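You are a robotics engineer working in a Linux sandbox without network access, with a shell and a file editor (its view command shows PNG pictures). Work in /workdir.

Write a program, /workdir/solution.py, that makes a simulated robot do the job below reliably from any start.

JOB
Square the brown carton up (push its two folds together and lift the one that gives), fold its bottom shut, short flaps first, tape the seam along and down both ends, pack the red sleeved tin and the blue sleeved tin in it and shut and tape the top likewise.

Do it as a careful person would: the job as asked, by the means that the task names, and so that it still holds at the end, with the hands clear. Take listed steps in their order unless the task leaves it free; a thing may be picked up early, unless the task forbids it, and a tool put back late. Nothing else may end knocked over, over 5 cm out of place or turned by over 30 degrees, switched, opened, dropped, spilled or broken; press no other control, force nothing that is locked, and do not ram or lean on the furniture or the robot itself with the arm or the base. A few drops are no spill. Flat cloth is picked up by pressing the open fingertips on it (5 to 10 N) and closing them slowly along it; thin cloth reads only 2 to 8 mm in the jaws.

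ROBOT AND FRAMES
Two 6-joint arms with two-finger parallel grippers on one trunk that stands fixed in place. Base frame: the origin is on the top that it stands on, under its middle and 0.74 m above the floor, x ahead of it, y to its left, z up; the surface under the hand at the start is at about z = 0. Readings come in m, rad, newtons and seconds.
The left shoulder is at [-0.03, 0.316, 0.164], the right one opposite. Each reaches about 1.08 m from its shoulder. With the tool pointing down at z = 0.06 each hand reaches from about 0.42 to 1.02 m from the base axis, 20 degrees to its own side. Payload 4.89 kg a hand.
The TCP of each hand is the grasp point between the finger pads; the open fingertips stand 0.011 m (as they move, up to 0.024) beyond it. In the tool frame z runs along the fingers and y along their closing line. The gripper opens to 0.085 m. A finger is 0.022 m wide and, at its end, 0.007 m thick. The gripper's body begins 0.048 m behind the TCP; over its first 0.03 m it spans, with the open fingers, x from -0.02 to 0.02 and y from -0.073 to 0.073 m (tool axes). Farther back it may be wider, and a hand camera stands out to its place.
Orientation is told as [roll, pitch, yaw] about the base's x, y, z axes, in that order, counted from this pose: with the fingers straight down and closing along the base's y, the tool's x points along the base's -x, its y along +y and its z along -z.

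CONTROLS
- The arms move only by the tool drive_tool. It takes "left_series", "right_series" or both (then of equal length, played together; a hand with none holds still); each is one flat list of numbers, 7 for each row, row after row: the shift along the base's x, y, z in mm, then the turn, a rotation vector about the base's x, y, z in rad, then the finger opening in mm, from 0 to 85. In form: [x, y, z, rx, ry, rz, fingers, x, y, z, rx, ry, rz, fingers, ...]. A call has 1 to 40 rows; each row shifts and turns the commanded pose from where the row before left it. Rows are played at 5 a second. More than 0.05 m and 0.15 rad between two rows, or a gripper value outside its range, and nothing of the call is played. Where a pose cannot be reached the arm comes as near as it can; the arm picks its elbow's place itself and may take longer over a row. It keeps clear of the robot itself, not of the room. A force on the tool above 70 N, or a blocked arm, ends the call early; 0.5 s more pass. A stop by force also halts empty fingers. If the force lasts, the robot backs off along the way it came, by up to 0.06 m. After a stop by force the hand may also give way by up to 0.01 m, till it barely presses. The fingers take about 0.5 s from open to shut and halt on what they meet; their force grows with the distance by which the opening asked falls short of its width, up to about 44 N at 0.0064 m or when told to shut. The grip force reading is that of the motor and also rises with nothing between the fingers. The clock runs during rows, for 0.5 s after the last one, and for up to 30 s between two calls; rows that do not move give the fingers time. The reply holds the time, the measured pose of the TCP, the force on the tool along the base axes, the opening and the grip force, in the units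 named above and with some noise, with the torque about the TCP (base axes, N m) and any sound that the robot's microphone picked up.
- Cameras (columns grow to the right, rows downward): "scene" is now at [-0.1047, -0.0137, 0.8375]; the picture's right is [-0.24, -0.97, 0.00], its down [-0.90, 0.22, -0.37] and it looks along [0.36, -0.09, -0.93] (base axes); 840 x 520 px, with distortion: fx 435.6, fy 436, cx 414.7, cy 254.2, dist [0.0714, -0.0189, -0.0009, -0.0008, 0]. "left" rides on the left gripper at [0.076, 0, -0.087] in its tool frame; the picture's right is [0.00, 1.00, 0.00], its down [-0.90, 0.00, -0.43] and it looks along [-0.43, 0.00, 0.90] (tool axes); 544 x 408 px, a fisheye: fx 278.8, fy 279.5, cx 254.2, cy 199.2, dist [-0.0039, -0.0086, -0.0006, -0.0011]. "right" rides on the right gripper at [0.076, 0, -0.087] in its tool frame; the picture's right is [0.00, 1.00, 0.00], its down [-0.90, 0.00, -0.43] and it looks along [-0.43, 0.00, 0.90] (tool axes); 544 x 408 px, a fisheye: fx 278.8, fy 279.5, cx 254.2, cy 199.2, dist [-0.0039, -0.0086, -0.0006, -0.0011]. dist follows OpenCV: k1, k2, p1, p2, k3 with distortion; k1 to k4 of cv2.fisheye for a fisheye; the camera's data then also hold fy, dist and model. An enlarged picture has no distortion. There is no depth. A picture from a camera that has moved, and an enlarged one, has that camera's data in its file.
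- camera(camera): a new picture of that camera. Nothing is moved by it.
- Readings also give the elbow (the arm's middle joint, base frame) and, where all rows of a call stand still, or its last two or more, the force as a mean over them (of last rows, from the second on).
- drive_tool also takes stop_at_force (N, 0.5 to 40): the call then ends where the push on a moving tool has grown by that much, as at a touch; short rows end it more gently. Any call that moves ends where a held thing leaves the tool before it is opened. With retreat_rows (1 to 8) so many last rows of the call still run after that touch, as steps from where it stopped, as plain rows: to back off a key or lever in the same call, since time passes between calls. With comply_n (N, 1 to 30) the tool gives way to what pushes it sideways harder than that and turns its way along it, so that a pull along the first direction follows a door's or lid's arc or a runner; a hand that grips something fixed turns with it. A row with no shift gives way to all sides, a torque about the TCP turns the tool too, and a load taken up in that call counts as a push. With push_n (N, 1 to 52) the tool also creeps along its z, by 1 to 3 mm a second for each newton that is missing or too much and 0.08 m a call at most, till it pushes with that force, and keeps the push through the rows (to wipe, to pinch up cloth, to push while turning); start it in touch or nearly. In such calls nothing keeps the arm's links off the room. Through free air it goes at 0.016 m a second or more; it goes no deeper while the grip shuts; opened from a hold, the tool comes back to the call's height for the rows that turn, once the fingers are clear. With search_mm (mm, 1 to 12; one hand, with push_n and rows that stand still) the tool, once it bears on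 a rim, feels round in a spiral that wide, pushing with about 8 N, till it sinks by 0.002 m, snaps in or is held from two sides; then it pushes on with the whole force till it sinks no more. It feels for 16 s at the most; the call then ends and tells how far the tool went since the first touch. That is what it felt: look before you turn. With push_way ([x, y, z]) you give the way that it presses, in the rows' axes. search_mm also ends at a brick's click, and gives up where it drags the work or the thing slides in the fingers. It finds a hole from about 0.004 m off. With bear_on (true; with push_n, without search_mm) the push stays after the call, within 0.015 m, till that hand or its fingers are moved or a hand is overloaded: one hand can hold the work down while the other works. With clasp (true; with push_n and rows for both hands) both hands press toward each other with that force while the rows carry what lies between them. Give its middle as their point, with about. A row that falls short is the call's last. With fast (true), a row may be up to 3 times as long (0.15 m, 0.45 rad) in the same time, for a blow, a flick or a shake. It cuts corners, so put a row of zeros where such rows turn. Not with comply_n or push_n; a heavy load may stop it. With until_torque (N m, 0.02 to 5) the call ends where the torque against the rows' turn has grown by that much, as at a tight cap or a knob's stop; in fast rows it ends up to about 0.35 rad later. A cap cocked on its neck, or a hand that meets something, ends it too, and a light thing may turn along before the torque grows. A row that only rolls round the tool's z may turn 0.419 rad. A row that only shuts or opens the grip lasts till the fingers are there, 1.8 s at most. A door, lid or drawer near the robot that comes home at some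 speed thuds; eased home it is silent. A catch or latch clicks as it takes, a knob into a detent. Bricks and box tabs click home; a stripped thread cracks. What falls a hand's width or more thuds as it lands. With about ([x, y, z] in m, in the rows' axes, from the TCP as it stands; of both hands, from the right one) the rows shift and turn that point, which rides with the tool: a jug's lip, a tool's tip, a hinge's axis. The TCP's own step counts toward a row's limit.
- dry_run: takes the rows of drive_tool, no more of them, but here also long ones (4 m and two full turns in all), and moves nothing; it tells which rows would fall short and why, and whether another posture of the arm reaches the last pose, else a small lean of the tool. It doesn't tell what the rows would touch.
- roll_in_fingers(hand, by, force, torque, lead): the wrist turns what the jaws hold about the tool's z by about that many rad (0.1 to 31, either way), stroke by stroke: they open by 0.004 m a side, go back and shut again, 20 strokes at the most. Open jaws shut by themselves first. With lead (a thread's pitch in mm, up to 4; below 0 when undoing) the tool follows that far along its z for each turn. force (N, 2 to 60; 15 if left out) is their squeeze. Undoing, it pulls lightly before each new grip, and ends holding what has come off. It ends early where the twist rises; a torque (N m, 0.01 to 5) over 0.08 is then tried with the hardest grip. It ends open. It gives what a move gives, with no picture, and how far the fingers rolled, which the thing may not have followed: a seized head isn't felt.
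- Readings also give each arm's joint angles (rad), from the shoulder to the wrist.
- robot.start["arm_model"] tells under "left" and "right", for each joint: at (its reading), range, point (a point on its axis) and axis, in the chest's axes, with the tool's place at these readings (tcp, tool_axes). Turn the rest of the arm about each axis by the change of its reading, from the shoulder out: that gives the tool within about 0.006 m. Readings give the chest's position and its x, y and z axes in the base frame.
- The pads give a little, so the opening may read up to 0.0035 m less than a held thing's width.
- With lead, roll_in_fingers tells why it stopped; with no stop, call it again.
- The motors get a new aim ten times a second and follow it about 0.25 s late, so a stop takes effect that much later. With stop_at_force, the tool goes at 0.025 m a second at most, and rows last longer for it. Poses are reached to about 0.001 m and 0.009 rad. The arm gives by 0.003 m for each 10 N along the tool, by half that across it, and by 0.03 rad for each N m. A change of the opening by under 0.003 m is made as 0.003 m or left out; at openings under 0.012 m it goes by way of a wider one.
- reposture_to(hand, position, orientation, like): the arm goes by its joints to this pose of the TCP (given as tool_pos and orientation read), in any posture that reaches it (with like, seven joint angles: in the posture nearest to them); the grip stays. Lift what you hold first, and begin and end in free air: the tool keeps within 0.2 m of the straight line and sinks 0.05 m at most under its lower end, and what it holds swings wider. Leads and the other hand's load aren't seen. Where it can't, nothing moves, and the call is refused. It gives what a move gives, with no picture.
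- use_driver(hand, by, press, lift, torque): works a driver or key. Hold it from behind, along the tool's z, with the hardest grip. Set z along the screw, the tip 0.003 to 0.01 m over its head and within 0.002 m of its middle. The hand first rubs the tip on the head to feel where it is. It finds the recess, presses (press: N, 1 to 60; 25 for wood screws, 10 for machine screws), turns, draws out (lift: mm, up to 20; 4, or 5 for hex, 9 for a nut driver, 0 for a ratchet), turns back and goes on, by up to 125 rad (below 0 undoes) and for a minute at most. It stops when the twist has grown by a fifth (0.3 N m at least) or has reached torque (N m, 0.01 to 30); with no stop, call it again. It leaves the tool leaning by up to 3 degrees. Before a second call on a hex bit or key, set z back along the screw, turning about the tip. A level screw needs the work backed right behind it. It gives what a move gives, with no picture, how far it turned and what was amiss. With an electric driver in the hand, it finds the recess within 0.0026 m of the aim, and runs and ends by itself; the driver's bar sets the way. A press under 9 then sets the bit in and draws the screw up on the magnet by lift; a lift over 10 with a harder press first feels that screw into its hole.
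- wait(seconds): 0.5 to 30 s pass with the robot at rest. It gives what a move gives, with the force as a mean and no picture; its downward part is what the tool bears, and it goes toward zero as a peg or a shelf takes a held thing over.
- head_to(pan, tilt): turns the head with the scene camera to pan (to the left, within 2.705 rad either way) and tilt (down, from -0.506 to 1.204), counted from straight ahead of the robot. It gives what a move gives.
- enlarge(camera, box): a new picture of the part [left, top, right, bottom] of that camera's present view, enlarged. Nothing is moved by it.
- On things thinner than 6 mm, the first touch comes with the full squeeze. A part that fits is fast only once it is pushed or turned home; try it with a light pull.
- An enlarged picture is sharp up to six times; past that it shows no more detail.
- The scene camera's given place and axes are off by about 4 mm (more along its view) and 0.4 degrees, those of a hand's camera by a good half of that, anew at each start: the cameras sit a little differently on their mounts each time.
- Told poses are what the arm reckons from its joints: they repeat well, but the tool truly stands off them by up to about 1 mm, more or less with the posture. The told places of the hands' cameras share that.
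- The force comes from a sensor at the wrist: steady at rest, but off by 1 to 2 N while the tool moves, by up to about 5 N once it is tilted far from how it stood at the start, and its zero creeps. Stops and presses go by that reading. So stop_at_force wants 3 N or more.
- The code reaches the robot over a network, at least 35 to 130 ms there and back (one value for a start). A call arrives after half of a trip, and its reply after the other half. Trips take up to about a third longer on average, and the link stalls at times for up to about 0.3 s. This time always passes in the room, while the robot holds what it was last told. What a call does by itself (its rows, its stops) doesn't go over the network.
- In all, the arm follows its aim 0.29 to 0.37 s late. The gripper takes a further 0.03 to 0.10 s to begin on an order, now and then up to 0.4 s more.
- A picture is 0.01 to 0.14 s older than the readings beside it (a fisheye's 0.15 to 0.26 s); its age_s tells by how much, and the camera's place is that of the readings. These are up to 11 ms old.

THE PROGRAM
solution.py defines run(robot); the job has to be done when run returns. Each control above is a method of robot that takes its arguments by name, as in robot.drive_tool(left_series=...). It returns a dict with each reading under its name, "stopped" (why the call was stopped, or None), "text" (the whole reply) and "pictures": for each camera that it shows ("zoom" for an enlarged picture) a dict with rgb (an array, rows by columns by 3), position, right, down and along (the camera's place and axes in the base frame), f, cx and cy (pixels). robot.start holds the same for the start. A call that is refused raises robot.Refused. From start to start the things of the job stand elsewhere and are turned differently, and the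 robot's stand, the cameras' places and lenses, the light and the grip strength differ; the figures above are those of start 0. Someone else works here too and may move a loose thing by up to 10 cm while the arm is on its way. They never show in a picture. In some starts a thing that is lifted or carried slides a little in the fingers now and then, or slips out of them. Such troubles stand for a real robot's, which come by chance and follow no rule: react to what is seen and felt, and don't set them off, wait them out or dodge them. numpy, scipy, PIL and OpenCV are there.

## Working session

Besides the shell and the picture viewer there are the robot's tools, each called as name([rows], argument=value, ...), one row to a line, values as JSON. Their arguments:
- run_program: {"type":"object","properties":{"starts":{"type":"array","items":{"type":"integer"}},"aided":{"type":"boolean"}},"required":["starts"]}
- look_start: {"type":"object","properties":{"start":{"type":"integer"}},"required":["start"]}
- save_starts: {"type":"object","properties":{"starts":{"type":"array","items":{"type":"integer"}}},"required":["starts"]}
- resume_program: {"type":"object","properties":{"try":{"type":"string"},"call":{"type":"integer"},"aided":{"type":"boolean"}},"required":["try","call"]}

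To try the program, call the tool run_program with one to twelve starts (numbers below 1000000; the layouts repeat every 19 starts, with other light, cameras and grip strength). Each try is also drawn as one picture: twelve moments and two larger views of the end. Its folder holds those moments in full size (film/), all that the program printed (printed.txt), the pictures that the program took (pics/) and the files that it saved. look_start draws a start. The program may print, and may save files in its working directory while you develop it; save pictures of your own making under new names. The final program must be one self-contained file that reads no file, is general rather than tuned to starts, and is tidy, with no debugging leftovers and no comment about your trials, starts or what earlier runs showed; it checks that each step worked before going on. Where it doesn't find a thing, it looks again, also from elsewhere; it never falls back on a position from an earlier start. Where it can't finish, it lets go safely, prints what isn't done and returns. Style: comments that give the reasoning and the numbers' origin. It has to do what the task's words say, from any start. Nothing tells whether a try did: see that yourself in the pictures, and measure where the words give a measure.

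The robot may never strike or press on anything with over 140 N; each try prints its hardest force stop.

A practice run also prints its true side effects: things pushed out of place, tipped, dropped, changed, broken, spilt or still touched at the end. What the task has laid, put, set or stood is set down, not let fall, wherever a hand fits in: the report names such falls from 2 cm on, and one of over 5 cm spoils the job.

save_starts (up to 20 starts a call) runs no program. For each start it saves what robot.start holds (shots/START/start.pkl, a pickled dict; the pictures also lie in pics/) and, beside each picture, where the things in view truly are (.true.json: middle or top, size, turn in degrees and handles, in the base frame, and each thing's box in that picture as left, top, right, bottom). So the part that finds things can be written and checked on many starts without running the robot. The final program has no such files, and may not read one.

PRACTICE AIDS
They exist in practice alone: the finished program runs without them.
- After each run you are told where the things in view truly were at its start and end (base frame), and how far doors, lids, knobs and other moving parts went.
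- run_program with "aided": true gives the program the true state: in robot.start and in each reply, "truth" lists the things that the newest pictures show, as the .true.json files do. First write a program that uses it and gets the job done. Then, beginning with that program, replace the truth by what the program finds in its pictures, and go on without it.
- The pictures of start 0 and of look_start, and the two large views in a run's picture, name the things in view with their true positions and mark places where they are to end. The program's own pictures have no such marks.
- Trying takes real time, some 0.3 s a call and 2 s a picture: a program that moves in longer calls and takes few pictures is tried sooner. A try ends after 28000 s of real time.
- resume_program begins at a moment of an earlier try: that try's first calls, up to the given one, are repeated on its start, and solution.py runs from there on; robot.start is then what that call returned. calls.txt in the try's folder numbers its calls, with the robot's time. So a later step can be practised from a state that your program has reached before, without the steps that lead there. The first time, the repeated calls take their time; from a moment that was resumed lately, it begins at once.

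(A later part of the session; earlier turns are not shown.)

```bash
cd /workdir; sed -n 270,510p src/d_see.py; ls runs/060_start70/pics | tail -8; grep -n "camera\|enlarge" runs/060_start70/log.txt | awk -F: '$1>514' | head -4 | cut -c1-100
```

```text
    return Outline(
        (step_of(LIGHT + BLUE, 0.8), straight(-foot, foot, -X, 8)),
        (step_of(LIGHT + BLUE, 0.8), joined(*[straight(s * foot, s * foot + 0.12 * LEAFLET_SLOPE, s * Y, 3) for s in (1, -1)])))


def leaflet_block(place):
    """The sheet with 2 cm behind it."""
    return place @ pose(0 * Z, axes(LEAFLET_SLOPE, X)) @ pose([0.01, 0, LEAFLET_LENGTH / 2]), np.array([0.01, LEAFLET_HALF_WIDTH, LEAFLET_LENGTH / 2])


OUTLINES = {"gun": gun_outline(), "red tin": tin_outline(RED), "blue tin": tin_outline(BLUE / 1.5), "carton": carton_outline()}
MAP_POINTS = np.insert(MAP_LOW + MAP_STEP * np.moveaxis(np.indices(MAP_SHAPE), 0, -1), 2, 0, -1)


def table_colour(colours, seen):
    """The wood's colour: the median of all that is brownish within the arms' reach."""
    return np.median(colours[(seen > 0.95) & (colours @ BLUE < -0.2) & (norm(MAP_POINTS - [0.3, -0.1, 0]) < 0.6)], 0)


def find(picture, name, near=None):
    """The best pose for a loose thing anywhere in a picture, or within 20 cm of a pose, and its score."""
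    outline = OUTLINES[name]
    height = {"gun": HUB[2], "carton": SLIT[2]}.get(name, 2 * TIN[2])
    points = MAP_POINTS + height * Z
    colours, seen = picture.sample(points, 0.001)
    if name == "carton":   # a slit is much darker than the plain brown card on both sides of it
        closed = cv2.morphologyEx(colours, cv2.MORPH_CLOSE, np.ones((3, 3)))
        plain = cv2.morphologyEx(closed, cv2.MORPH_GRADIENT, np.ones((7, 7))).max(-1) < 0.3
        clue = (closed - colours) @ LIGHT * plain * (norm((closed - table_colour(colours, seen)) @ CONTRAST.T) < 0.6)
        pivots, yaws, width, least = (SLIT, SLIT * [1, -1, 1]), range(0, 360, 2), 0.005, 0.1
    else:
        clue = cv2.blur((colours - table_colour(colours, seen)) @ (BLUE / 1.5 if name == "blue tin" else RED) * seen, (7, 7))
        pivots, yaws = ([HUB], range(0, 360, 5)) if name == "gun" else ([height * Z], range(0, 180, 10))
        width, least = 0.006, 0.35
    possible = (seen > 0.95) & (points[..., 0] < 0.62) & (near is None or norm(MAP_POINTS - near[:3, 3]) < 0.2)
    clue = np.where(possible, clue, 0).ravel()
    order = np.argsort(-clue)[:400]
    return outline.search(picture, points.reshape(-1, 3)[order[clue[order] > least]], pivots, yaws, width)


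def without_gun(picture, name, places):
    """The gun's red hub can pass for the red tin, so it is masked for that."""
    if name != "red tin" or "gun" not in places:
        return picture
    picture = copy(picture)
    picture.hide([[*apply(places["gun"], HUB), 0.04]])
    return picture


def find_again(picture, name, places):
    """The place and score of a loose thing that is probably where it was, but may have been moved."""
    picture, old = without_gun(picture, name, places), places[name]
    near = OUTLINES[name].refine(picture, old, 0.004, (0.012, 5))
    far = near if near[1] > PLAIN else find(picture, name, old)
    place, score = far if far[1] > max(near[1], FOUND) + 0.03 else near
    return place @ on_table(0, 0, 180 * (name in TINS and place[:3, 0] @ old[:3, 0] < 0)), score


def find_leaflets(picture):
    outline, found = leaflet_outline(), []
    points = MAP_POINTS[(MAP_POINTS[..., 0] > 0.3) & (MAP_POINTS[..., 0] < 0.62)].reshape(-1, MAP_SHAPE[1], 3)[:, ::3].reshape(-1, 3)
    for _ in range(2):
        place, score = outline.search(picture, points, [0 * Z], range(-16, 17, 4), 0.006)
        found += [place] * int(score > FOUND)
        points = points[np.abs(points[:, 1] - place[1, 3]) > 2 * LEAFLET_HALF_WIDTH]
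    return found


def strange_cells(picture, places):
    """The map cells that show anything but bare table and the loose things at these places, and those seen at all."""
    colours, seen = picture.sample(MAP_POINTS, 0.002)
    difference = colours - table_colour(colours, seen)
    # Shadows change the wood's lightness softly and its hue hardly; things differ in hue or have sharp edges.
    sharp = cv2.morphologyEx((colours @ LIGHT).astype(np.float32), cv2.MORPH_GRADIENT, np.ones((3, 3)))
    # The gun's handle, which is off the table, casts a sharp and reddish one, though.
    shaded = np.min([block_distance(MAP_POINTS, *block) for block in blocks_of("gun", places["gun"])], 0) < 0.06
    strange = ((np.abs(difference @ BLUE) > 0.25) | (difference @ RED > 0.25) | (sharp > 0.4)) & (seen > 0.95) & ~shaded
    shown = picture.project(MAP_POINTS)
    for name, place in places.items():
        for frame, half in blocks_of(name, place):
            hull = cv2.convexHull(picture.project(apply(frame, np.array(list(product((1, -1), repeat=3))) * (half + [0.014, 0.014, 0]))))
            covered = np.zeros(picture.image.shape[:2], np.uint8)
            cv2.fillConvexPoly(covered, np.rint(hull).astype(np.int32), 1)
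            strange &= cv2.remap(covered, shown, None, cv2.INTER_NEAREST) == 0
    return strange, seen > 0.95


def clutter_map(pictures, places):
    """Each map cell's distance from anything but bare table and the loose things."""
    strange, seen = np.any([strange_cells(picture, places) for picture in pictures], 0)
    strange = cv2.morphologyEx(strange.astype(np.uint8), cv2.MORPH_OPEN, np.ones((2, 2)))
    _, labels, stats, _ = cv2.connectedComponentsWithStats(strange)
    strange = (stats[:, cv2.CC_STAT_AREA] > 12)[labels] & (labels > 0)   # smaller specks are knots in the wood
    strange = cv2.morphologyEx(strange.astype(np.uint8), cv2.MORPH_CLOSE, np.ones((7, 7))) > 0   # wooden parts look like table
    nearest = distance_transform_edt(~seen, return_distances=False, return_indices=True)
    return distance_transform_edt(~strange[tuple(nearest)]) * MAP_STEP   # what is hidden is taken to be like its surroundings


POST_BALLS = np.array([[*a + (b - a) * share, radius] for a, b, radius in zip(POST_FROM, POST_TO, POST_RADII)
                       for share in sweep(0, 0.6, 0.03)])   # its top is out of the scene camera's view
# The caps' outlines from the head, with the arms folded back, measured at a height of 0.22 m.
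CAPS, CAP_RADII = np.array([[0.0574, 0.4147, 0.22], [0.0574, -0.4167, 0.22]]), np.array([0.059, 0.0535, 0])
FOUND, PLAIN = 0.42, 0.52           # a loose thing's outline scores about 0.55 on it, and below 0.42 elsewhere
BOX_FOUND, BOX_PLAIN = 0.5, 0.64    # the box's scores about 0.7, and up to 0.57 where only some edges are met
HEAD_PANS, HEAD_TILT = (-0.15, -0.7, 0.4), 1.2   # the first looks at the table between the arms


class Eyes:
    """Takes pictures and finds the things in them."""

    def __init__(self, cell):
        self.cell, self.robot = cell, cell.robot
        self.mount = np.eye(4)   # the scene camera's true pose in its told one
        self.pan = self.overview = None

    def clear_view(self, pan=HEAD_PANS[0]):
        self.cell.fold_back(*self.cell.arms)
        if pan != self.pan:
            self.robot.head_to(pan=pan, tilt=HEAD_TILT)
            self.pan = pan

    def scene_picture(self, data):
        return Picture(data, np.vstack([POST_BALLS, *[arm.balls() + [0, 0, 0, 0.012] for arm in self.cell.arms]]), self.mount)

    def glance(self):
        """A picture past the arms, wherever they are."""
        return self.scene_picture(self.robot.camera(camera="scene")["pictures"]["scene"])

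    def look(self, pan=HEAD_PANS[0]):
        self.clear_view(pan)
        return self.glance()

    def calibrate(self):
        """Correct the scene camera by the blue caps on the arms' bases; untold, it is off by 1 cm on the table."""
        self.clear_view()
        picture = self.overview = Picture(self.robot.camera(camera="scene")["pictures"]["scene"], NO_LOAD)
        points, outward = circle(0 * Z, 1, 16)
        outline = Outline((any_step, (points * CAP_RADII, outward)))
        caps = [outline.refine(picture, pose(cap), 0.004, (0.024, 0)) for cap in CAPS]
        if min(score for _, score in caps) > FOUND:
            true, shown = ((np.array(points) - picture.position) @ picture.rotation for points in (CAPS, [cap[:3, 3] for cap, _ in caps]))
            # The least turn and shift, weighed by their told spreads, that bring both caps within half a millimetre.
            error = least_squares(lambda error: [*np.cross(unit(Rotation.from_rotvec(error[:3]).apply(shown)), true - error[3:]).ravel() / 0.0005,
                                                 *error / [0.007, 0.007, 0.007, 0.004, 0.004, 0.008]], np.zeros(6)).x
            self.mount = pose(error[3:], Rotation.from_rotvec(error[:3]).as_matrix())

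    def close_up(self, middle, radius):
        """An enlarged part of the scene camera's view."""
        self.clear_view()
        whole = self.overview
        centre, half = whole.project(middle), radius * whole.focal[0] / norm(middle - whole.position)
        size = whole.image.shape[1::-1]
        box = np.clip([centre - half, centre + half], 0, size).ravel()
        return self.scene_picture(self.robot.enlarge(camera="scene", box=[int(edge) for edge in box])["pictures"]["zoom"])

    def hand_picture(self, arm):
        self.cell.wait(0.5)   # its pictures are up to 0.26 s old
        fingers = [[*apply(arm.tool, [0, side * (arm.width / 2 + out), along]), radius] for side in (1, -1)
                   for out, along, radius in ((0.004, 0.01, 0.014), (0.008, -0.008, 0.016), (0.016, -0.03, 0.022), (-0.02, -0.068, 0.025))]
        hiding = np.vstack([fingers, POST_BALLS, self.cell.other(arm).balls()])
        return Picture(self.robot.camera(camera=arm.side)["pictures"][arm.side], hiding)

    def views(self):
        """Pictures of the table from ever other places."""
        for pan in HEAD_PANS:
            yield self.look(pan)
        for arm, x, y in ((self.cell.right, 0.4, -0.45), (self.cell.right, 0.3, -0.7), (self.cell.left, 0.35, 0.05)):
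            with suppress(Trouble):
                self.cell.travel(arm, pose([x, y, 0.36], TOOL_DOWN))
                yield self.hand_picture(arm)

    def find_things(self, names, known):
        """The places of loose things, and the pictures that it took. `known` are the places of others."""
        places, pictures = {}, []
        for picture in self.views():
            pictures.append(picture)
            for name in sorted(set(names) - set(places), key=lambda name: name != "gun"):
                place, score = find(without_gun(picture, name, {**known, **places}), name)
                if score > FOUND:
                    places[name] = place
            if len(places) == len(names):
                return places, pictures
        raise Trouble("could not find the " + " and the ".join(sorted(set(names) - set(places))))

    def survey(self):
        """Find the loose things, and note all else on the bench as things to keep clear of."""
        cell = self.cell
        # Until the bench has been seen, the hands keep above the leaflets' height and go no farther ahead.
        cell.drive({arm: [raised(arm.aim, max(0, 0.42 - arm.aim[2, 3]))] for arm in cell.arms})
        cell.blocks["bench"] = [(pose([0.75, 0, 0]), np.array([0.5, 2, 0.3])),
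                                (pose(X * (max(arm.tool[0, 3] for arm in cell.arms) + 0.25)), np.array([0.1, 2, 2]))]
        self.calibrate()
        places, pictures = self.find_things(list(OUTLINES), {})
        pictures = [picture for picture in pictures if picture.model != "fisheye"]
        leaflets = [place for picture in pictures for place in find_leaflets(picture)]
        cell.clutter = clutter_map(pictures, places)
        if leaflets:   # their stands are 17 cm deep, so the wall is no nearer than that behind them
            wall = pose(X * (max(place[0, 3] for place in leaflets) + 0.27)), np.array([0.1, 2, 2])
            cell.blocks["bench"] = [wall, *map(leaflet_block, leaflets)]
        return places

    def loose_thing(self, name, places, arm):
        """Where a thing is that a hand is lined up on; someone may have moved it meanwhile."""
        place, score = find_again(self.hand_picture(arm), name, places)
        if score < FOUND:
            raise Trouble(f"the {name} is not where it was")
        return places[name] if is_near(place, places[name], 0.007, 3.5) else place   # that is within this camera's own error

    def grip_on_gun(self, arm, grip):
        """The tool's pose in the frame of the gun that it holds, which may have pivoted and slid between the pads."""
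        picture, pads = self.hand_picture(arm), pose(arm.tool[:3, 3], axes(arm.tool[:3, 1], arm.tool[:3, 0]))
        near, far = (OUTLINES["gun"].refine(picture, arm.tool @ inverse(grip), 0.003, reach, pads) for reach in ((0.003, 4), (0.024, 16)))
        gun, score = far if far[1] > near[1] + 0.04 else near
        if score < FOUND:
            raise Trouble("the gun does not show in the fingers")
        return inverse(gun) @ arm.tool

    def flat_carton(self, place):
        """Where exactly the flat carton is, which was seen at this place."""
        return OUTLINES["carton"].refine(self.close_up(apply(place, FLAT_MIDDLE * X), 0.26), place, 0.004, (0.008, 2))[0]

    def box(self, picture, shapes):
        """Where the box is and what shape it has, from this picture or else from others; and a close-up of it."""
        for picture in chain([picture], self.views()):
            box, score = find_box(picture, shapes, self.cell.clutter)
            if score > BOX_FOUND:
                picture = self.close_up(box.frame[:3, 3], 0.22)
                # Card against card shows little, so it takes the close-up to tell which flaps are folded.
                box = best_fit(picture, [box.but(folded=folded) for folded in {shape.folded for shape in shapes}])[0]
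                return fit_box(picture, fit_shape(picture, box))[0], picture
        raise Trouble("could not find the box")

    def tins_in(self, box, arm):
        """The tins whose sleeves show on the floor of the box, to a hand above it."""
        points = footprint(-INNER[0] + 0.01, INNER[0] - 0.01, INNER[1] - 0.01, 0.004)[:, :3] + Z * 2 * TIN[2]
        colours, seen = self.hand_picture(arm).sample(apply(box.ground(), points), 0.002)
        colours = colours[seen > 0.95] - np.median(colours[seen > 0.95], 0)
        # A sleeve's top is a sixth of that area; a third of one will do.
        return {name for name, colour in zip(TINS, (RED, BLUE / 1.5)) if (colours @ colour > 0.5).sum() > len(points) / 18}

475_scene.json
475_scene.png
477_scene.json
477_scene.png
478_zoom.json
478_zoom.png
479_scene.json
479_scene.png
518:376 check_in_place:1783/glance:1135 t=980 camera scene
523:380 tins_in:1244/hand_picture:1169 t=987 camera left
526:382 look:1139/glance:1135 t=990 camera scene
528:383 box:1235/close_up:1162 t=990 enlarge scene
```

```bash
cd /workdir; python - <<'E'
import sys; sys.path.insert(0,'/tmp')
from r1 import *
import cv2,glob
ims=[]
R=replies('runs/060_start70')
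im=R[382][1]['pictures']['scene']['rgb']; ims.append(cv2.resize(im[220:380,320:520],(600,480),interpolation=cv2.INTER_CUBIC))
R2=replies('runs/060_start76')
ns=[n for n in R2 if R2[n][0]=='camera' and n>471 and 'left' in R2[n][1]['pictures']]; print(ns)
ims.append(cv2.resize(R2[ns[0]][1]['pictures']['left']['rgb'],(640,480)))
ims2=[cv2.resize(R2[n][1]['pictures']['left']['rgb'],(640,480))[:, :620] for n in(ns[1],466)]
cv2.imwrite('v/a.png',np.vstack([np.hstack(ims),np.hstack(ims2)])[...,::-1])
E
```

```text
Traceback (most recent call last):
  File "<stdin>", line 8, in <module>
KeyError: 'pictures'
```

View /workdir/v/a.png

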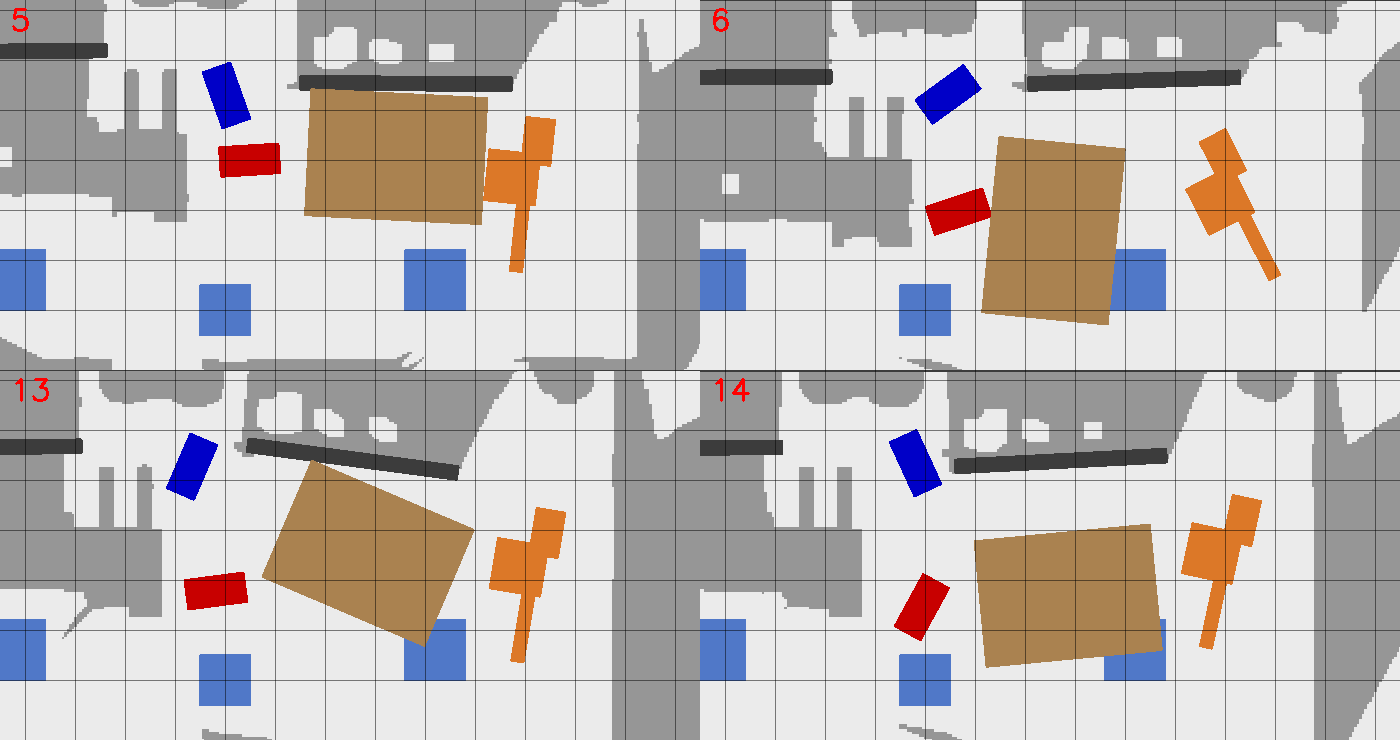

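```bash
cd /workdir; grep -E "camera left" runs/060_start76/log.txt | awk '$1>464' | cut -c1-60 | head -8; python - <<'E'
import cv2,glob,numpy as np
rd=lambda f: cv2.imread(glob.glob(f)[0])
print(sorted(glob.glob('runs/060_start70/pics/38*png'))[:6], sorted(glob.glob('runs/060_start76/pics/4[6-9]*left.png')))
import sys; sys.path.insert(0,'/tmp')
from r1 import *
R=replies('runs/060_start70'); R2=replies('runs/060_start76')
a=cv2.resize(R[382][1]['pictures']['scene']['rgb'][220:380,320:520],(600,480),interpolation=cv2.INTER_CUBIC)
ns=[n for n in R2 if R2[n][0]=='camera' and n>464 and 'left' in R2[n][1].get('pictures',{})]; print(ns)
g=lambda n: cv2.resize(R2[n][1]['pictures']['left']['rgb'],(640,480))
cv2.imwrite('v/a.png',np.vstack([np.hstack([a,g(ns[0])]),np.hstack([g(ns[1])[:,:600],g(ns[2])])])[...,::-1])
E
```

```text
466 loose_thing:1212/hand_picture:1169 t=1156 camera left
478 tins_in:1244/hand_picture:1169 t=1177 camera left
496 views:1178/hand_picture:1169 t=1202 camera left
503 tins_in:1244/hand_picture:1169 t=1211 camera left
522 views:1178/hand_picture:1169 t=1237 camera left
529 tins_in:1244/hand_picture:1169 t=1246 camera left
548 views:1178/hand_picture:1169 t=1272 camera left
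555 tins_in:1244/hand_picture:1169 t=1281 camera left
['runs/060_start70/pics/382_scene.png', 'runs/060_start70/pics/383_zoom.png', 'runs/060_start70/pics/386_left.png'] ['runs/060_start76/pics/466_left.png', 'runs/060_start76/pics/482_left.png', 'runs/060_start76/pics/488_left.png', 'runs/060_start76/pics/498_left.png']
[466, 478, 496, 503, 522, 529, 548, 555, 574]
```

View /workdir/v/a.png

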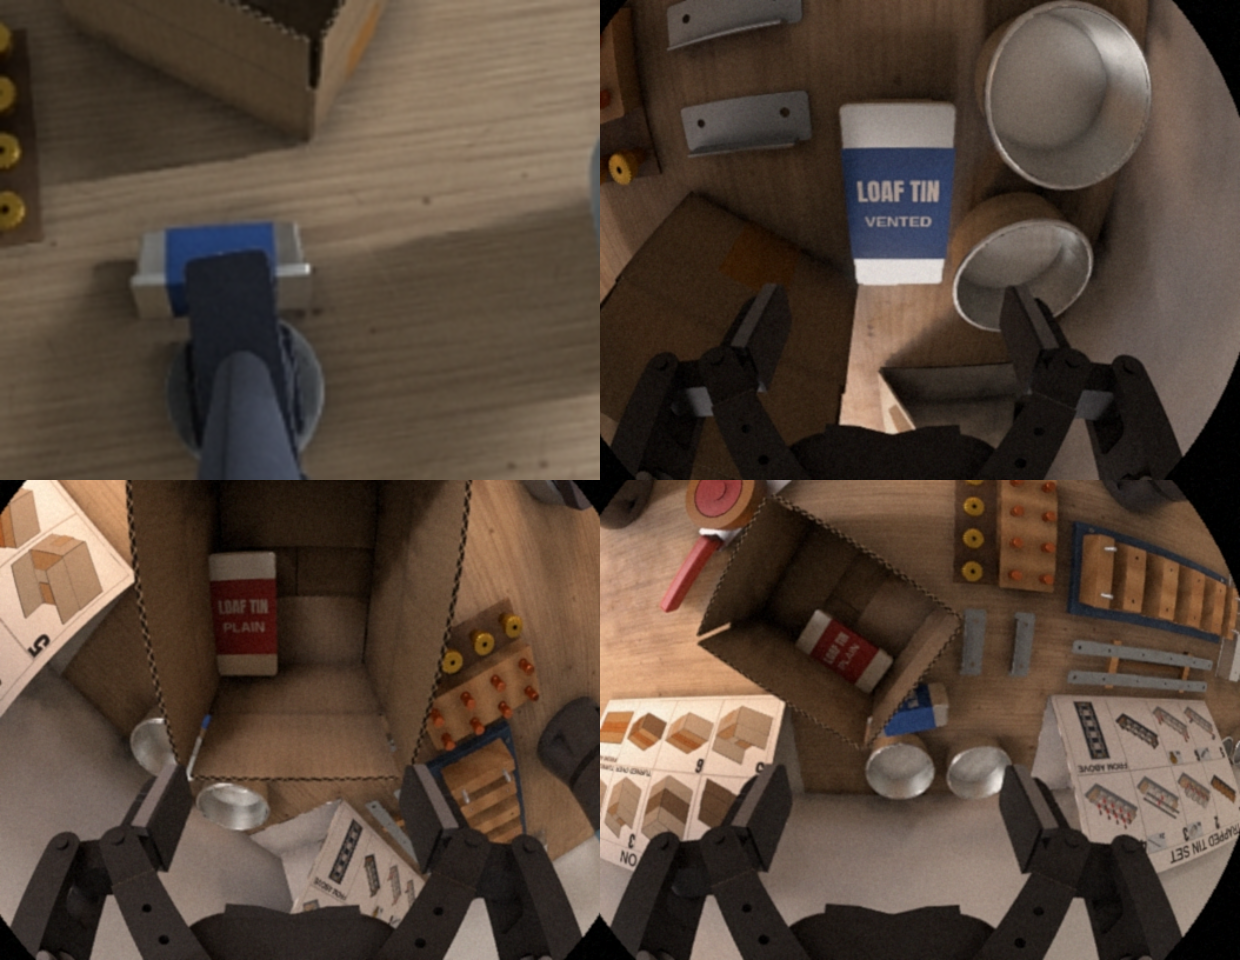

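```bash
cd /workdir; sed -n 80,140p dev/spy.py; cat dev/build.py
```

```text
_init=Trouble.__init__
def _tinit(s,*a):
    _init(s,*a); fr=[x for x in _tb.extract_stack() if x.name not in('_run_code','_run_module_as_main','run_path','_run_module_code','run','<module>','_tinit','accomplish','attempt','w')]
    if not any(x.name in('best','will_do','rolling') for x in fr[:-1]): log('  !!TROUBLE',a,' '.join('%s:%d'%(x.name,x.lineno) for x in fr))
Trouble.__init__=_tinit
def _state(job):
    d={k:v for k,v in job.__dict__.items() if k not in('cell','eyes','plan','left','right')}; d['box']=job.box and _bx(job.box); d['shapes']=[_bx(b) for b in job.shapes]; d["rolling_site"]=job.rolling_site and _bx(job.rolling_site)
    return d,job.cell.blocks,job.cell.clutter,job.eyes.mount,job.eyes.pan,SPY.last,job.eyes.overview and {**job.eyes.overview.__dict__,'image':np.zeros((520,840,1),'u1'),'blurred':{}},[(a.aim,a.opening,a.load) for a in job.cell.arms]
def flaps(tag='',box=[300,120,520,300]):
    SPY.enlarge(camera='scene',box=box,debug=True); log('   ',tag,_flaps(),[(t['top'],t['yaw']) for k,t in SPY.new.items() if k=='brown carton inside'])
def dev_job(robot):
    global SPY
    SPY=Spy(robot); job=SPY.job=Job(SPY); SPY.cell=job.cell; SPY.step=''
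    return job
def run(robot):
    first=0
    if globals().get('STATE'):
        import base64,zlib
        first,n,(d,blocks,clutter,mount,pan,*more,arms)=_pickle.loads(zlib.decompress(base64.b64decode(STATE)))
        REPLAY.update(_pickle.loads(zlib.decompress(base64.b64decode(REPLIES))))
        robot.start=more[0]
        job=dev_job(robot); SPY.n,job.cell.blocks,job.cell.clutter,job.eyes.mount,job.eyes.pan=n,blocks,clutter,mount,pan; job.__dict__.update(d)
        job.box=job.box and _ub(job.box); job.shapes=[_ub(b) for b in job.shapes]; job.rolling_site=job.rolling_site and _ub(job.rolling_site)
        for a,(a.aim,a.opening,a.load) in zip(job.cell.arms,arms): pass
        if more[1]: job.eyes.overview=Picture.__new__(Picture); job.eyes.overview.__dict__.update(more[1])
    else: job=dev_job(robot)
    t0=_time.time(); done=[]
    steps=[('survey',job.survey),('plan',job.choose_sites)]+[(s[0],partial(job.accomplish,s[1:])) for s in job.steps()]
    try:
        for k,(what,step) in list(enumerate(steps))[first:globals().get('LAST')]:
            _pickle.dump((k,SPY.n,_state(job)),open('state%02d.pkl'%k,'wb')); SPY.step=what
            log('STEP %d %s real %.0f'%(k,what,_time.time()-t0)); done.append('%d@%d'%(k,SPY.n)); step()
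            if k==1: log('  sites W',_mm(job.taping_site),'T',_mm(job.turning_site),job.sense,'S',_mm(job.squaring_site),_mm(job.rolling_site.frame),'gun',_mm(job.gun_spot))
        _pickle.dump((k+1,SPY.n,_state(job)),open('state%02d.pkl'%(k+1),'wb')); print('done')
    except Trouble as e:
        print('GAVE UP in',k,what,':',e,[(x.name,x.lineno) for x in _tb.extract_tb(e.__traceback__)][1:])
        try: SPY.camera(camera='scene',debug=True)
        except Exception: pass
    print('steps',' '.join(done[-3:]),'real %.0f'%(_time.time()-t0))
# build.py final | dev [RUN STEP] [last=N] [extra.py] : solution.py from src (dev: with logging; RUN STEP: resume state)
import sys,pickle,glob,base64,zlib,os
R=lambda f: open('/workdir/'+f).read()
src=''.join(R('src/'+f) for f in sorted(os.listdir('/workdir/src')) if f.endswith('.py'))
if sys.argv[1]=='dev':
    src+=R('dev/spy.py'); a=sys.argv[2:]
    for x in a:
        if x.startswith('last='): src+='LAST=%s\n'%x[5:]
        if x.endswith('.py'): src+=open(x).read()
    upto=[int(x[5:]) for x in a if x.startswith('call=')]
    a=[x for x in a if '=' not in x and not x.endswith('.py')]
    if a:
        run=sorted(glob.glob('/workdir/runs/%s*'%a[0]))[-1]; b=open(run+'/state%02d.pkl'%int(a[1]),'rb').read()
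        src+='STATE=%r\n'%base64.b64encode(zlib.compress(b)).decode()
        class U(pickle.Unpickler):
            def find_class(s,m,n): return type(n,(),{}) if not m.startswith(('numpy','builtins')) else super().find_class(m,n)
        import io; n=U(io.BytesIO(b)).load()[1]; rep={}
        if upto:
            g=open(run+'/replies.pkl','rb')
            while True:
                try: k,name,r=pickle.load(g)
                except EOFError: break
                if n<k<=upto[0]: rep[k]=(name,r)
        src+='REPLIES=%r\n'%base64.b64encode(zlib.compress(pickle.dumps(rep))).decode()
        print('resume',os.path.basename(run),'call',(upto or [n])[0])
open('/workdir/solution.py','w').write(src); compile(src,'solution.py','exec')
```

```bash
cd /workdir; cat > /tmp/x.py <<'E'
def _tin(tag):
    t=SPY.truth.get('blue sleeved tin'); print(tag,'tool',np.round(SPY.cell.left.tool[:3,3],3),'w%.1f'%(SPY.cell.left.width*1000),t['centre'],t['yaw'],{k:v for k,v in t.items() if k not in('name','centre','yaw','size','box')})
def _pack(self,name,corner):
    cell,left=self.cell,self.left
    self.lift(left,name,self.pick(left,name,GRIPS)); _tin('lift')
    try:
        for k in range(8):
            cell.drive({left:[raised(left.aim,0.02)]},0.02); _tin(k)
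        cell.travel(left,self.plan.packing(self.box,corner).poses[0]); _tin('above')
    except Trouble as e: print(e); _tin('lost')
    SPY.camera(camera='left'); _tin('end')
    raise SystemExit
Job.pack=_pack
GRIPS=PACKING_GRIPS
E
python dev/build.py dev 060_start70 9 /tmp/x.py
```

```text
resume 060_start70 call 365
```

resume_program(try="060_start70", call=365, aided=true)

```text
start 70: the program ran to its end; ended at 978 s after 12 calls; force stops 0; side effects: order tin blue was dropped, not set down; blue sleeved tin was let fall 8 cm into its place; picture: runs/061_start70/film.png
truly, at the start (base frame, m): brown carton middle [0.281, -0.217, 0.002], turned -113.0 degrees; red sleeved tin middle [0.181, 0.02, 0.021], turned -172.0 degrees; brown carton inside top [0.24, -0.199, 0.079], turned -113.0 degrees; blue sleeved tin middle [0.428, 0.068, 0.021], turned 66.0 degrees; round pie tin middle [0.565, 0.055, 0.023], turned -90.0 degrees; leaflet middle [0.522, -0.263, 0.133], turned -98.0 degrees; round pie tin middle [0.57, 0.18, 0.023], turned -90.0 degrees; round pie tin middle [0.57, -0.65, 0.023], turned -90.0 degrees; end handle middle [0.375, 0.157, 0.009], turned -90.0 degrees; end handle middle [0.375, 0.232, 0.009], turned -90.0 degrees; thumb nut middle [0.274, 0.145, 0.018], turned -90.0 degrees; brown carton back top flap middle [0.305, -0.389, 0.011], turned to 0.0 degrees (shut 90.0, open 0.0)
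truly, at the end (base frame, m): brown carton middle [0.232, 0.012, 0.053], turned 54.0 degrees; red sleeved tin middle [0.35, -0.035, 0.028], turned 144.0 degrees; brown carton inside top [0.294, -0.033, 0.008], turned 54.0 degrees; blue sleeved tin middle [0.156, 0.085, 0.027], turned 68.0 degrees; thumb nut middle [0.146, 0.145, 0.018], turned -88.0 degrees; tack pin middle [0.145, 0.2, 0.025], turned -90.0 degrees; thumb nut middle [0.188, 0.145, 0.018], turned -90.0 degrees; tack pin middle [0.188, 0.2, 0.025], turned -90.0 degrees; brown carton front top flap middle [0.232, 0.012, 0.142], turned to -0.0 degrees (shut 90.0, open 0.0); tack pin middle [0.145, 0.245, 0.025], turned -90.0 degrees; thumb nut middle [0.231, 0.145, 0.018], turned -90.0 degrees; tack pin middle [0.188, 0.245, 0.025], turned -90.0 degrees; tack pin middle [0.231, 0.2, 0.025], turned -90.0 degrees; tack pin middle [0.231, 0.245, 0.025], turned -90.0 degrees; thumb nut middle [0.274, 0.145, 0.018], turned -90.0 degrees; tack pin middle [0.274, 0.2, 0.025], turned -90.0 degrees
truly, parts that move: brown carton back top flap turns from 90 (shut) to 0 (open) degrees: 0 at the start, -0.1 to 1.9 on the way, 1.3 at the end; brown carton left bottom flap turns from 90 (shut) to 0 (open) degrees: 0 at the start, 0 to 118.5 on the way, 89.8 at the end; brown carton front bottom flap turns from 90 (shut) to 0 (open) degrees: 0 at the start, 0 to 90.3 on the way, 90.2 at the end; brown carton left wall turns from 90 (shut) to 0 (open) degrees: 2 at the start, 2 to 135 on the way, 89.8 at the end; brown carton front top flap turns from 90 (shut) to 0 (open) degrees: 0 at the start, -0.2 to 1.1 on the way, -0 at the end; brown carton left top flap turns from 90 (shut) to 0 (open) degrees: 0 at the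 start, 0 to 0 on the way, -0 at the end; brown carton back wall turns from 90 (shut) to 0 (open) degrees: 178 at the start, 45 to 178 on the way, 90.2 at the end; brown carton back bottom flap turns from 90 (shut) to 0 (open) degrees: 0 at the start, 0 to 90.3 on the way, 89.9 at the end
lift tool [0.064 0.112 0.094] w57.2 [0.055, 0.122, 0.071] 44.0 {'tilt': 0, 'foot_top_z': [0.05, 0.092]}
0 tool [0.064 0.112 0.114] w57.2 [0.055, 0.122, 0.091] 44.0 {'tilt': 0, 'foot_top_z': [0.07, 0.112]}
1 tool [0.064 0.112 0.133] w57.2 [0.055, 0.122, 0.111] 44.0 {'tilt': 0, 'foot_top_z': [0.09, 0.132]}
2 tool [0.064 0.112 0.154] w46.4 [0.108, 0.106, 0.061] 29.0 {'tilt': 47, 'foot_top_z': [0.005, 0.117]}
a move was stopped (stopped in row 1 (left hand): the held thing left the tool; the commanded pose is now the measured one)
lost tool [0.064 0.112 0.154] w2.9 [0.157, 0.087, 0.029] 79.0 {'tilt': 79, 'foot_top_z': [-0.006, 0.063]}
end tool [0.064 0.112 0.154] w2.9 [0.157, 0.086, 0.027] 70.0 {'tilt': 76, 'foot_top_z': [-0.006, 0.061]}
```

```bash
cd /workdir; cat >> /tmp/x.py <<'E'
GRIPS=[raised(tin_grip(0,end,0),-0.014) for end in (1,-1)]
E
python dev/build.py dev 060_start70 9 /tmp/x.py
```

```text
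resume 060_start70 call 365
```

resume_program(try="060_start70", call=365, aided=true)

```text
start 70: the program ran to its end; ended at 985 s after 17 calls; force stops 0; side effects: order tin blue is still touched; picture: runs/062_start70/film.png
truly, at the start (base frame, m): brown carton middle [0.281, -0.217, 0.002], turned -113.0 degrees; red sleeved tin middle [0.181, 0.02, 0.021], turned -172.0 degrees; brown carton inside top [0.24, -0.199, 0.079], turned -113.0 degrees; blue sleeved tin middle [0.428, 0.068, 0.021], turned 66.0 degrees; round pie tin middle [0.565, 0.055, 0.023], turned -90.0 degrees; leaflet middle [0.522, -0.263, 0.133], turned -98.0 degrees; round pie tin middle [0.57, 0.18, 0.023], turned -90.0 degrees; round pie tin middle [0.57, -0.65, 0.023], turned -90.0 degrees; end handle middle [0.375, 0.157, 0.009], turned -90.0 degrees; end handle middle [0.375, 0.232, 0.009], turned -90.0 degrees; thumb nut middle [0.274, 0.145, 0.018], turned -90.0 degrees; brown carton back top flap middle [0.305, -0.389, 0.011], turned to 0.0 degrees (shut 90.0, open 0.0)
truly, at the end (base frame, m): brown carton middle [0.232, 0.012, 0.053], turned 54.0 degrees; red sleeved tin middle [0.35, -0.035, 0.028], turned 144.0 degrees; brown carton inside top [0.294, -0.033, 0.008], turned 54.0 degrees; blue sleeved tin middle [0.27, -0.066, 0.241], turned -35.0 degrees; brown carton left top flap middle [0.234, -0.116, 0.138], turned to -0.0 degrees (shut 90.0, open 0.0); brown carton back top flap middle [0.355, -0.078, 0.141], turned to 1.3 degrees (shut 90.0, open 0.0); brown carton front top flap middle [0.232, 0.012, 0.142], turned to -0.0 degrees (shut 90.0, open 0.0); brown carton right top flap middle [0.354, 0.048, 0.137], turned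 to 1.0 degrees (shut 90.0, open 0.0); brown carton left wall middle [0.234, -0.116, 0.053], turned to 89.8 degrees (shut 90.0, open 0.0); brown carton back wall middle [0.356, -0.079, 0.052], turned to 90.2 degrees (shut 90.0, open 0.0); brown carton right wall middle [0.354, 0.049, 0.053], turned to 89.8 degrees (shut 90.0, open 0.0); brown carton left bottom flap middle [0.256, -0.085, 0.006], turned to 89.8 degrees (shut 90.0, open 0.0); brown carton front bottom flap middle [0.263, -0.011, 0.002], turned to 90.2 degrees (shut 90.0, open 0.0); brown carton back bottom flap middle [0.325, -0.056, 0.002], turned to 89.9 degrees (shut 90.0, open 0.0); brown carton right bottom flap middle [0.331, 0.018, 0.006], turned to 89.8 degrees (shut 90.0, open 0.0); thumb nut middle [0.274, 0.145, 0.018], turned -90.0 degrees
truly, parts that move: brown carton back top flap turns from 90 (shut) to 0 (open) degrees: 0 at the start, 0 to 1.3 on the way, 1.3 at the end; brown carton front top flap turns from 90 (shut) to 0 (open) degrees: -0 at the start, -0 to -0 on the way, -0 at the end; brown carton left top flap turns from 90 (shut) to 0 (open) degrees: -0 at the start, -0 to -0 on the way, -0 at the end; brown carton right top flap turns from 90 (shut) to 0 (open) degrees: 1 at the start, 1 to 1 on the way, 1 at the end; brown carton left wall turns from 90 (shut) to 0 (open) degrees: 89.8 at the start, 89.8 to 89.8 on the way, 89.8 at the end; brown carton back wall turns from 90 (shut) to 0 (open) degrees: 90.2 at the start, 90.2 to 90.2 on the way, 90.2 at the end; brown carton right wall turns from 90 (shut) to 0 (open) degrees: 89.8 at the start, 89.8 to 89.8 on the way, 89.8 at the end; brown carton left bottom flap turns from 90 (shut) to 0 (open) degrees: 89.8 at the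 start, 89.8 to 89.8 on the way, 89.8 at the end
lift tool [0.053 0.122 0.08 ] w56.8 [0.054, 0.122, 0.07] 44.0 {'tilt': 0, 'foot_top_z': [0.049, 0.092]}
0 tool [0.053 0.122 0.1  ] w56.8 [0.054, 0.122, 0.09] 44.0 {'tilt': 0, 'foot_top_z': [0.069, 0.111]}
1 tool [0.053 0.123 0.12 ] w56.8 [0.054, 0.122, 0.111] 44.0 {'tilt': 0, 'foot_top_z': [0.09, 0.132]}
2 tool [0.053 0.122 0.14 ] w56.8 [0.054, 0.122, 0.13] 44.0 {'tilt': 0, 'foot_top_z': [0.109, 0.151]}
3 tool [0.053 0.123 0.16 ] w56.8 [0.054, 0.122, 0.15] 44.0 {'tilt': 0, 'foot_top_z': [0.129, 0.171]}
4 tool [0.053 0.122 0.18 ] w56.8 [0.054, 0.122, 0.17] 44.0 {'tilt': 0, 'foot_top_z': [0.149, 0.192]}
5 tool [0.053 0.123 0.2  ] w56.8 [0.054, 0.122, 0.191] 44.0 {'tilt': 0, 'foot_top_z': [0.169, 0.212]}
6 tool [0.053 0.123 0.22 ] w56.8 [0.054, 0.122, 0.21] 44.0 {'tilt': 0, 'foot_top_z': [0.189, 0.231]}
7 tool [0.053 0.122 0.24 ] w56.8 [0.054, 0.122, 0.231] 44.0 {'tilt': 0, 'foot_top_z': [0.21, 0.252]}
above tool [ 0.271 -0.064  0.25 ] w56.8 [0.27, -0.066, 0.241] -35.0 {'tilt': 10, 'foot_top_z': [0.21, 0.272]}
end tool [ 0.271 -0.064  0.25 ] w56.8 [0.27, -0.066, 0.241] -35.0 {'tilt': 10, 'foot_top_z': [0.21, 0.272]}
```

```bash
cd /workdir; cat >> /tmp/x.py <<'E'
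GRIPS=[raised(g,-0.012) for g in PACKING_GRIPS]
E
python dev/build.py dev 060_start70 9 /tmp/x.py
```

```text
resume 060_start70 call 365
```

resume_program(try="060_start70", call=365, aided=true)

```text
start 70: the program ran to its end; ended at 989 s after 17 calls; force stops 0; side effects: order tin blue is still touched; picture: runs/063_start70/film.png
truly, at the start (base frame, m): brown carton middle [0.281, -0.217, 0.002], turned -113.0 degrees; red sleeved tin middle [0.181, 0.02, 0.021], turned -172.0 degrees; brown carton inside top [0.24, -0.199, 0.079], turned -113.0 degrees; blue sleeved tin middle [0.428, 0.068, 0.021], turned 66.0 degrees; round pie tin middle [0.565, 0.055, 0.023], turned -90.0 degrees; leaflet middle [0.522, -0.263, 0.133], turned -98.0 degrees; round pie tin middle [0.57, 0.18, 0.023], turned -90.0 degrees; round pie tin middle [0.57, -0.65, 0.023], turned -90.0 degrees; end handle middle [0.375, 0.157, 0.009], turned -90.0 degrees; end handle middle [0.375, 0.232, 0.009], turned -90.0 degrees; thumb nut middle [0.274, 0.145, 0.018], turned -90.0 degrees; brown carton back top flap middle [0.305, -0.389, 0.011], turned to 0.0 degrees (shut 90.0, open 0.0)
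truly, at the end (base frame, m): brown carton middle [0.232, 0.012, 0.053], turned 54.0 degrees; red sleeved tin middle [0.35, -0.035, 0.028], turned 144.0 degrees; brown carton inside top [0.294, -0.033, 0.008], turned 54.0 degrees; blue sleeved tin middle [0.281, -0.051, 0.239], turned 144.0 degrees; brown carton left top flap middle [0.234, -0.116, 0.138], turned to -0.0 degrees (shut 90.0, open 0.0); brown carton front top flap middle [0.232, 0.012, 0.142], turned to -0.0 degrees (shut 90.0, open 0.0); brown carton back top flap middle [0.355, -0.078, 0.141], turned to 1.3 degrees (shut 90.0, open 0.0); brown carton right top flap middle [0.354, 0.048, 0.137], turned to 1.0 degrees (shut 90.0, open 0.0); brown carton left wall middle [0.234, -0.116, 0.053], turned to 89.8 degrees (shut 90.0, open 0.0); brown carton back wall middle [0.356, -0.079, 0.052], turned to 90.2 degrees (shut 90.0, open 0.0); brown carton right wall middle [0.354, 0.049, 0.053], turned to 89.8 degrees (shut 90.0, open 0.0); brown carton left bottom flap middle [0.256, -0.085, 0.006], turned to 89.8 degrees (shut 90.0, open 0.0); brown carton front bottom flap middle [0.263, -0.011, 0.002], turned to 90.2 degrees (shut 90.0, open 0.0); brown carton back bottom flap middle [0.325, -0.056, 0.002], turned to 89.9 degrees (shut 90.0, open 0.0); brown carton right bottom flap middle [0.331, 0.018, 0.006], turned to 89.8 degrees (shut 90.0, open 0.0); thumb nut middle [0.274, 0.145, 0.018], turned -90.0 degrees
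truly, parts that move: brown carton back top flap turns from 90 (shut) to 0 (open) degrees: 0 at the start, 0 to 1.3 on the way, 1.3 at the end; brown carton front top flap turns from 90 (shut) to 0 (open) degrees: -0 at the start, -0 to -0 on the way, -0 at the end; brown carton left top flap turns from 90 (shut) to 0 (open) degrees: -0 at the start, -0 to -0 on the way, -0 at the end; brown carton right top flap turns from 90 (shut) to 0 (open) degrees: 1 at the start, 1 to 1 on the way, 1 at the end; brown carton left wall turns from 90 (shut) to 0 (open) degrees: 89.8 at the start, 89.8 to 89.8 on the way, 89.8 at the end; brown carton back wall turns from 90 (shut) to 0 (open) degrees: 90.2 at the start, 90.2 to 90.2 on the way, 90.2 at the end; brown carton right wall turns from 90 (shut) to 0 (open) degrees: 89.8 at the start, 89.8 to 89.8 on the way, 89.8 at the end; brown carton left bottom flap turns from 90 (shut) to 0 (open) degrees: 89.8 at the start, 89.8 to 89.8 on the way, 89.8 at the end
lift tool [0.043 0.134 0.082] w56.8 [0.055, 0.122, 0.07] 45.0 {'tilt': 0, 'foot_top_z': [0.049, 0.091]}
0 tool [0.043 0.134 0.102] w56.8 [0.054, 0.122, 0.091] 45.0 {'tilt': 0, 'foot_top_z': [0.07, 0.112]}
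1 tool [0.043 0.134 0.122] w56.8 [0.054, 0.122, 0.111] 45.0 {'tilt': 0, 'foot_top_z': [0.09, 0.132]}
2 tool [0.043 0.134 0.142] w56.8 [0.054, 0.122, 0.131] 45.0 {'tilt': 0, 'foot_top_z': [0.11, 0.152]}
3 tool [0.043 0.134 0.162] w56.8 [0.054, 0.122, 0.151] 45.0 {'tilt': 0, 'foot_top_z': [0.13, 0.172]}
4 tool [0.042 0.134 0.182] w56.8 [0.054, 0.122, 0.17] 45.0 {'tilt': 0, 'foot_top_z': [0.149, 0.191]}
5 tool [0.042 0.134 0.202] w56.8 [0.054, 0.122, 0.191] 45.0 {'tilt': 0, 'foot_top_z': [0.17, 0.212]}
6 tool [0.042 0.134 0.222] w56.8 [0.054, 0.122, 0.21] 45.0 {'tilt': 0, 'foot_top_z': [0.189, 0.231]}
7 tool [0.042 0.134 0.242] w56.8 [0.054, 0.122, 0.23] 45.0 {'tilt': 0, 'foot_top_z': [0.209, 0.251]}
above tool [ 0.271 -0.064  0.251] w56.8 [0.281, -0.051, 0.239] 144.0 {'tilt': 1, 'foot_top_z': [0.217, 0.261]}
end tool [ 0.271 -0.064  0.251] w56.8 [0.281, -0.051, 0.239] 144.0 {'tilt': 1, 'foot_top_z': [0.217, 0.261]}
```

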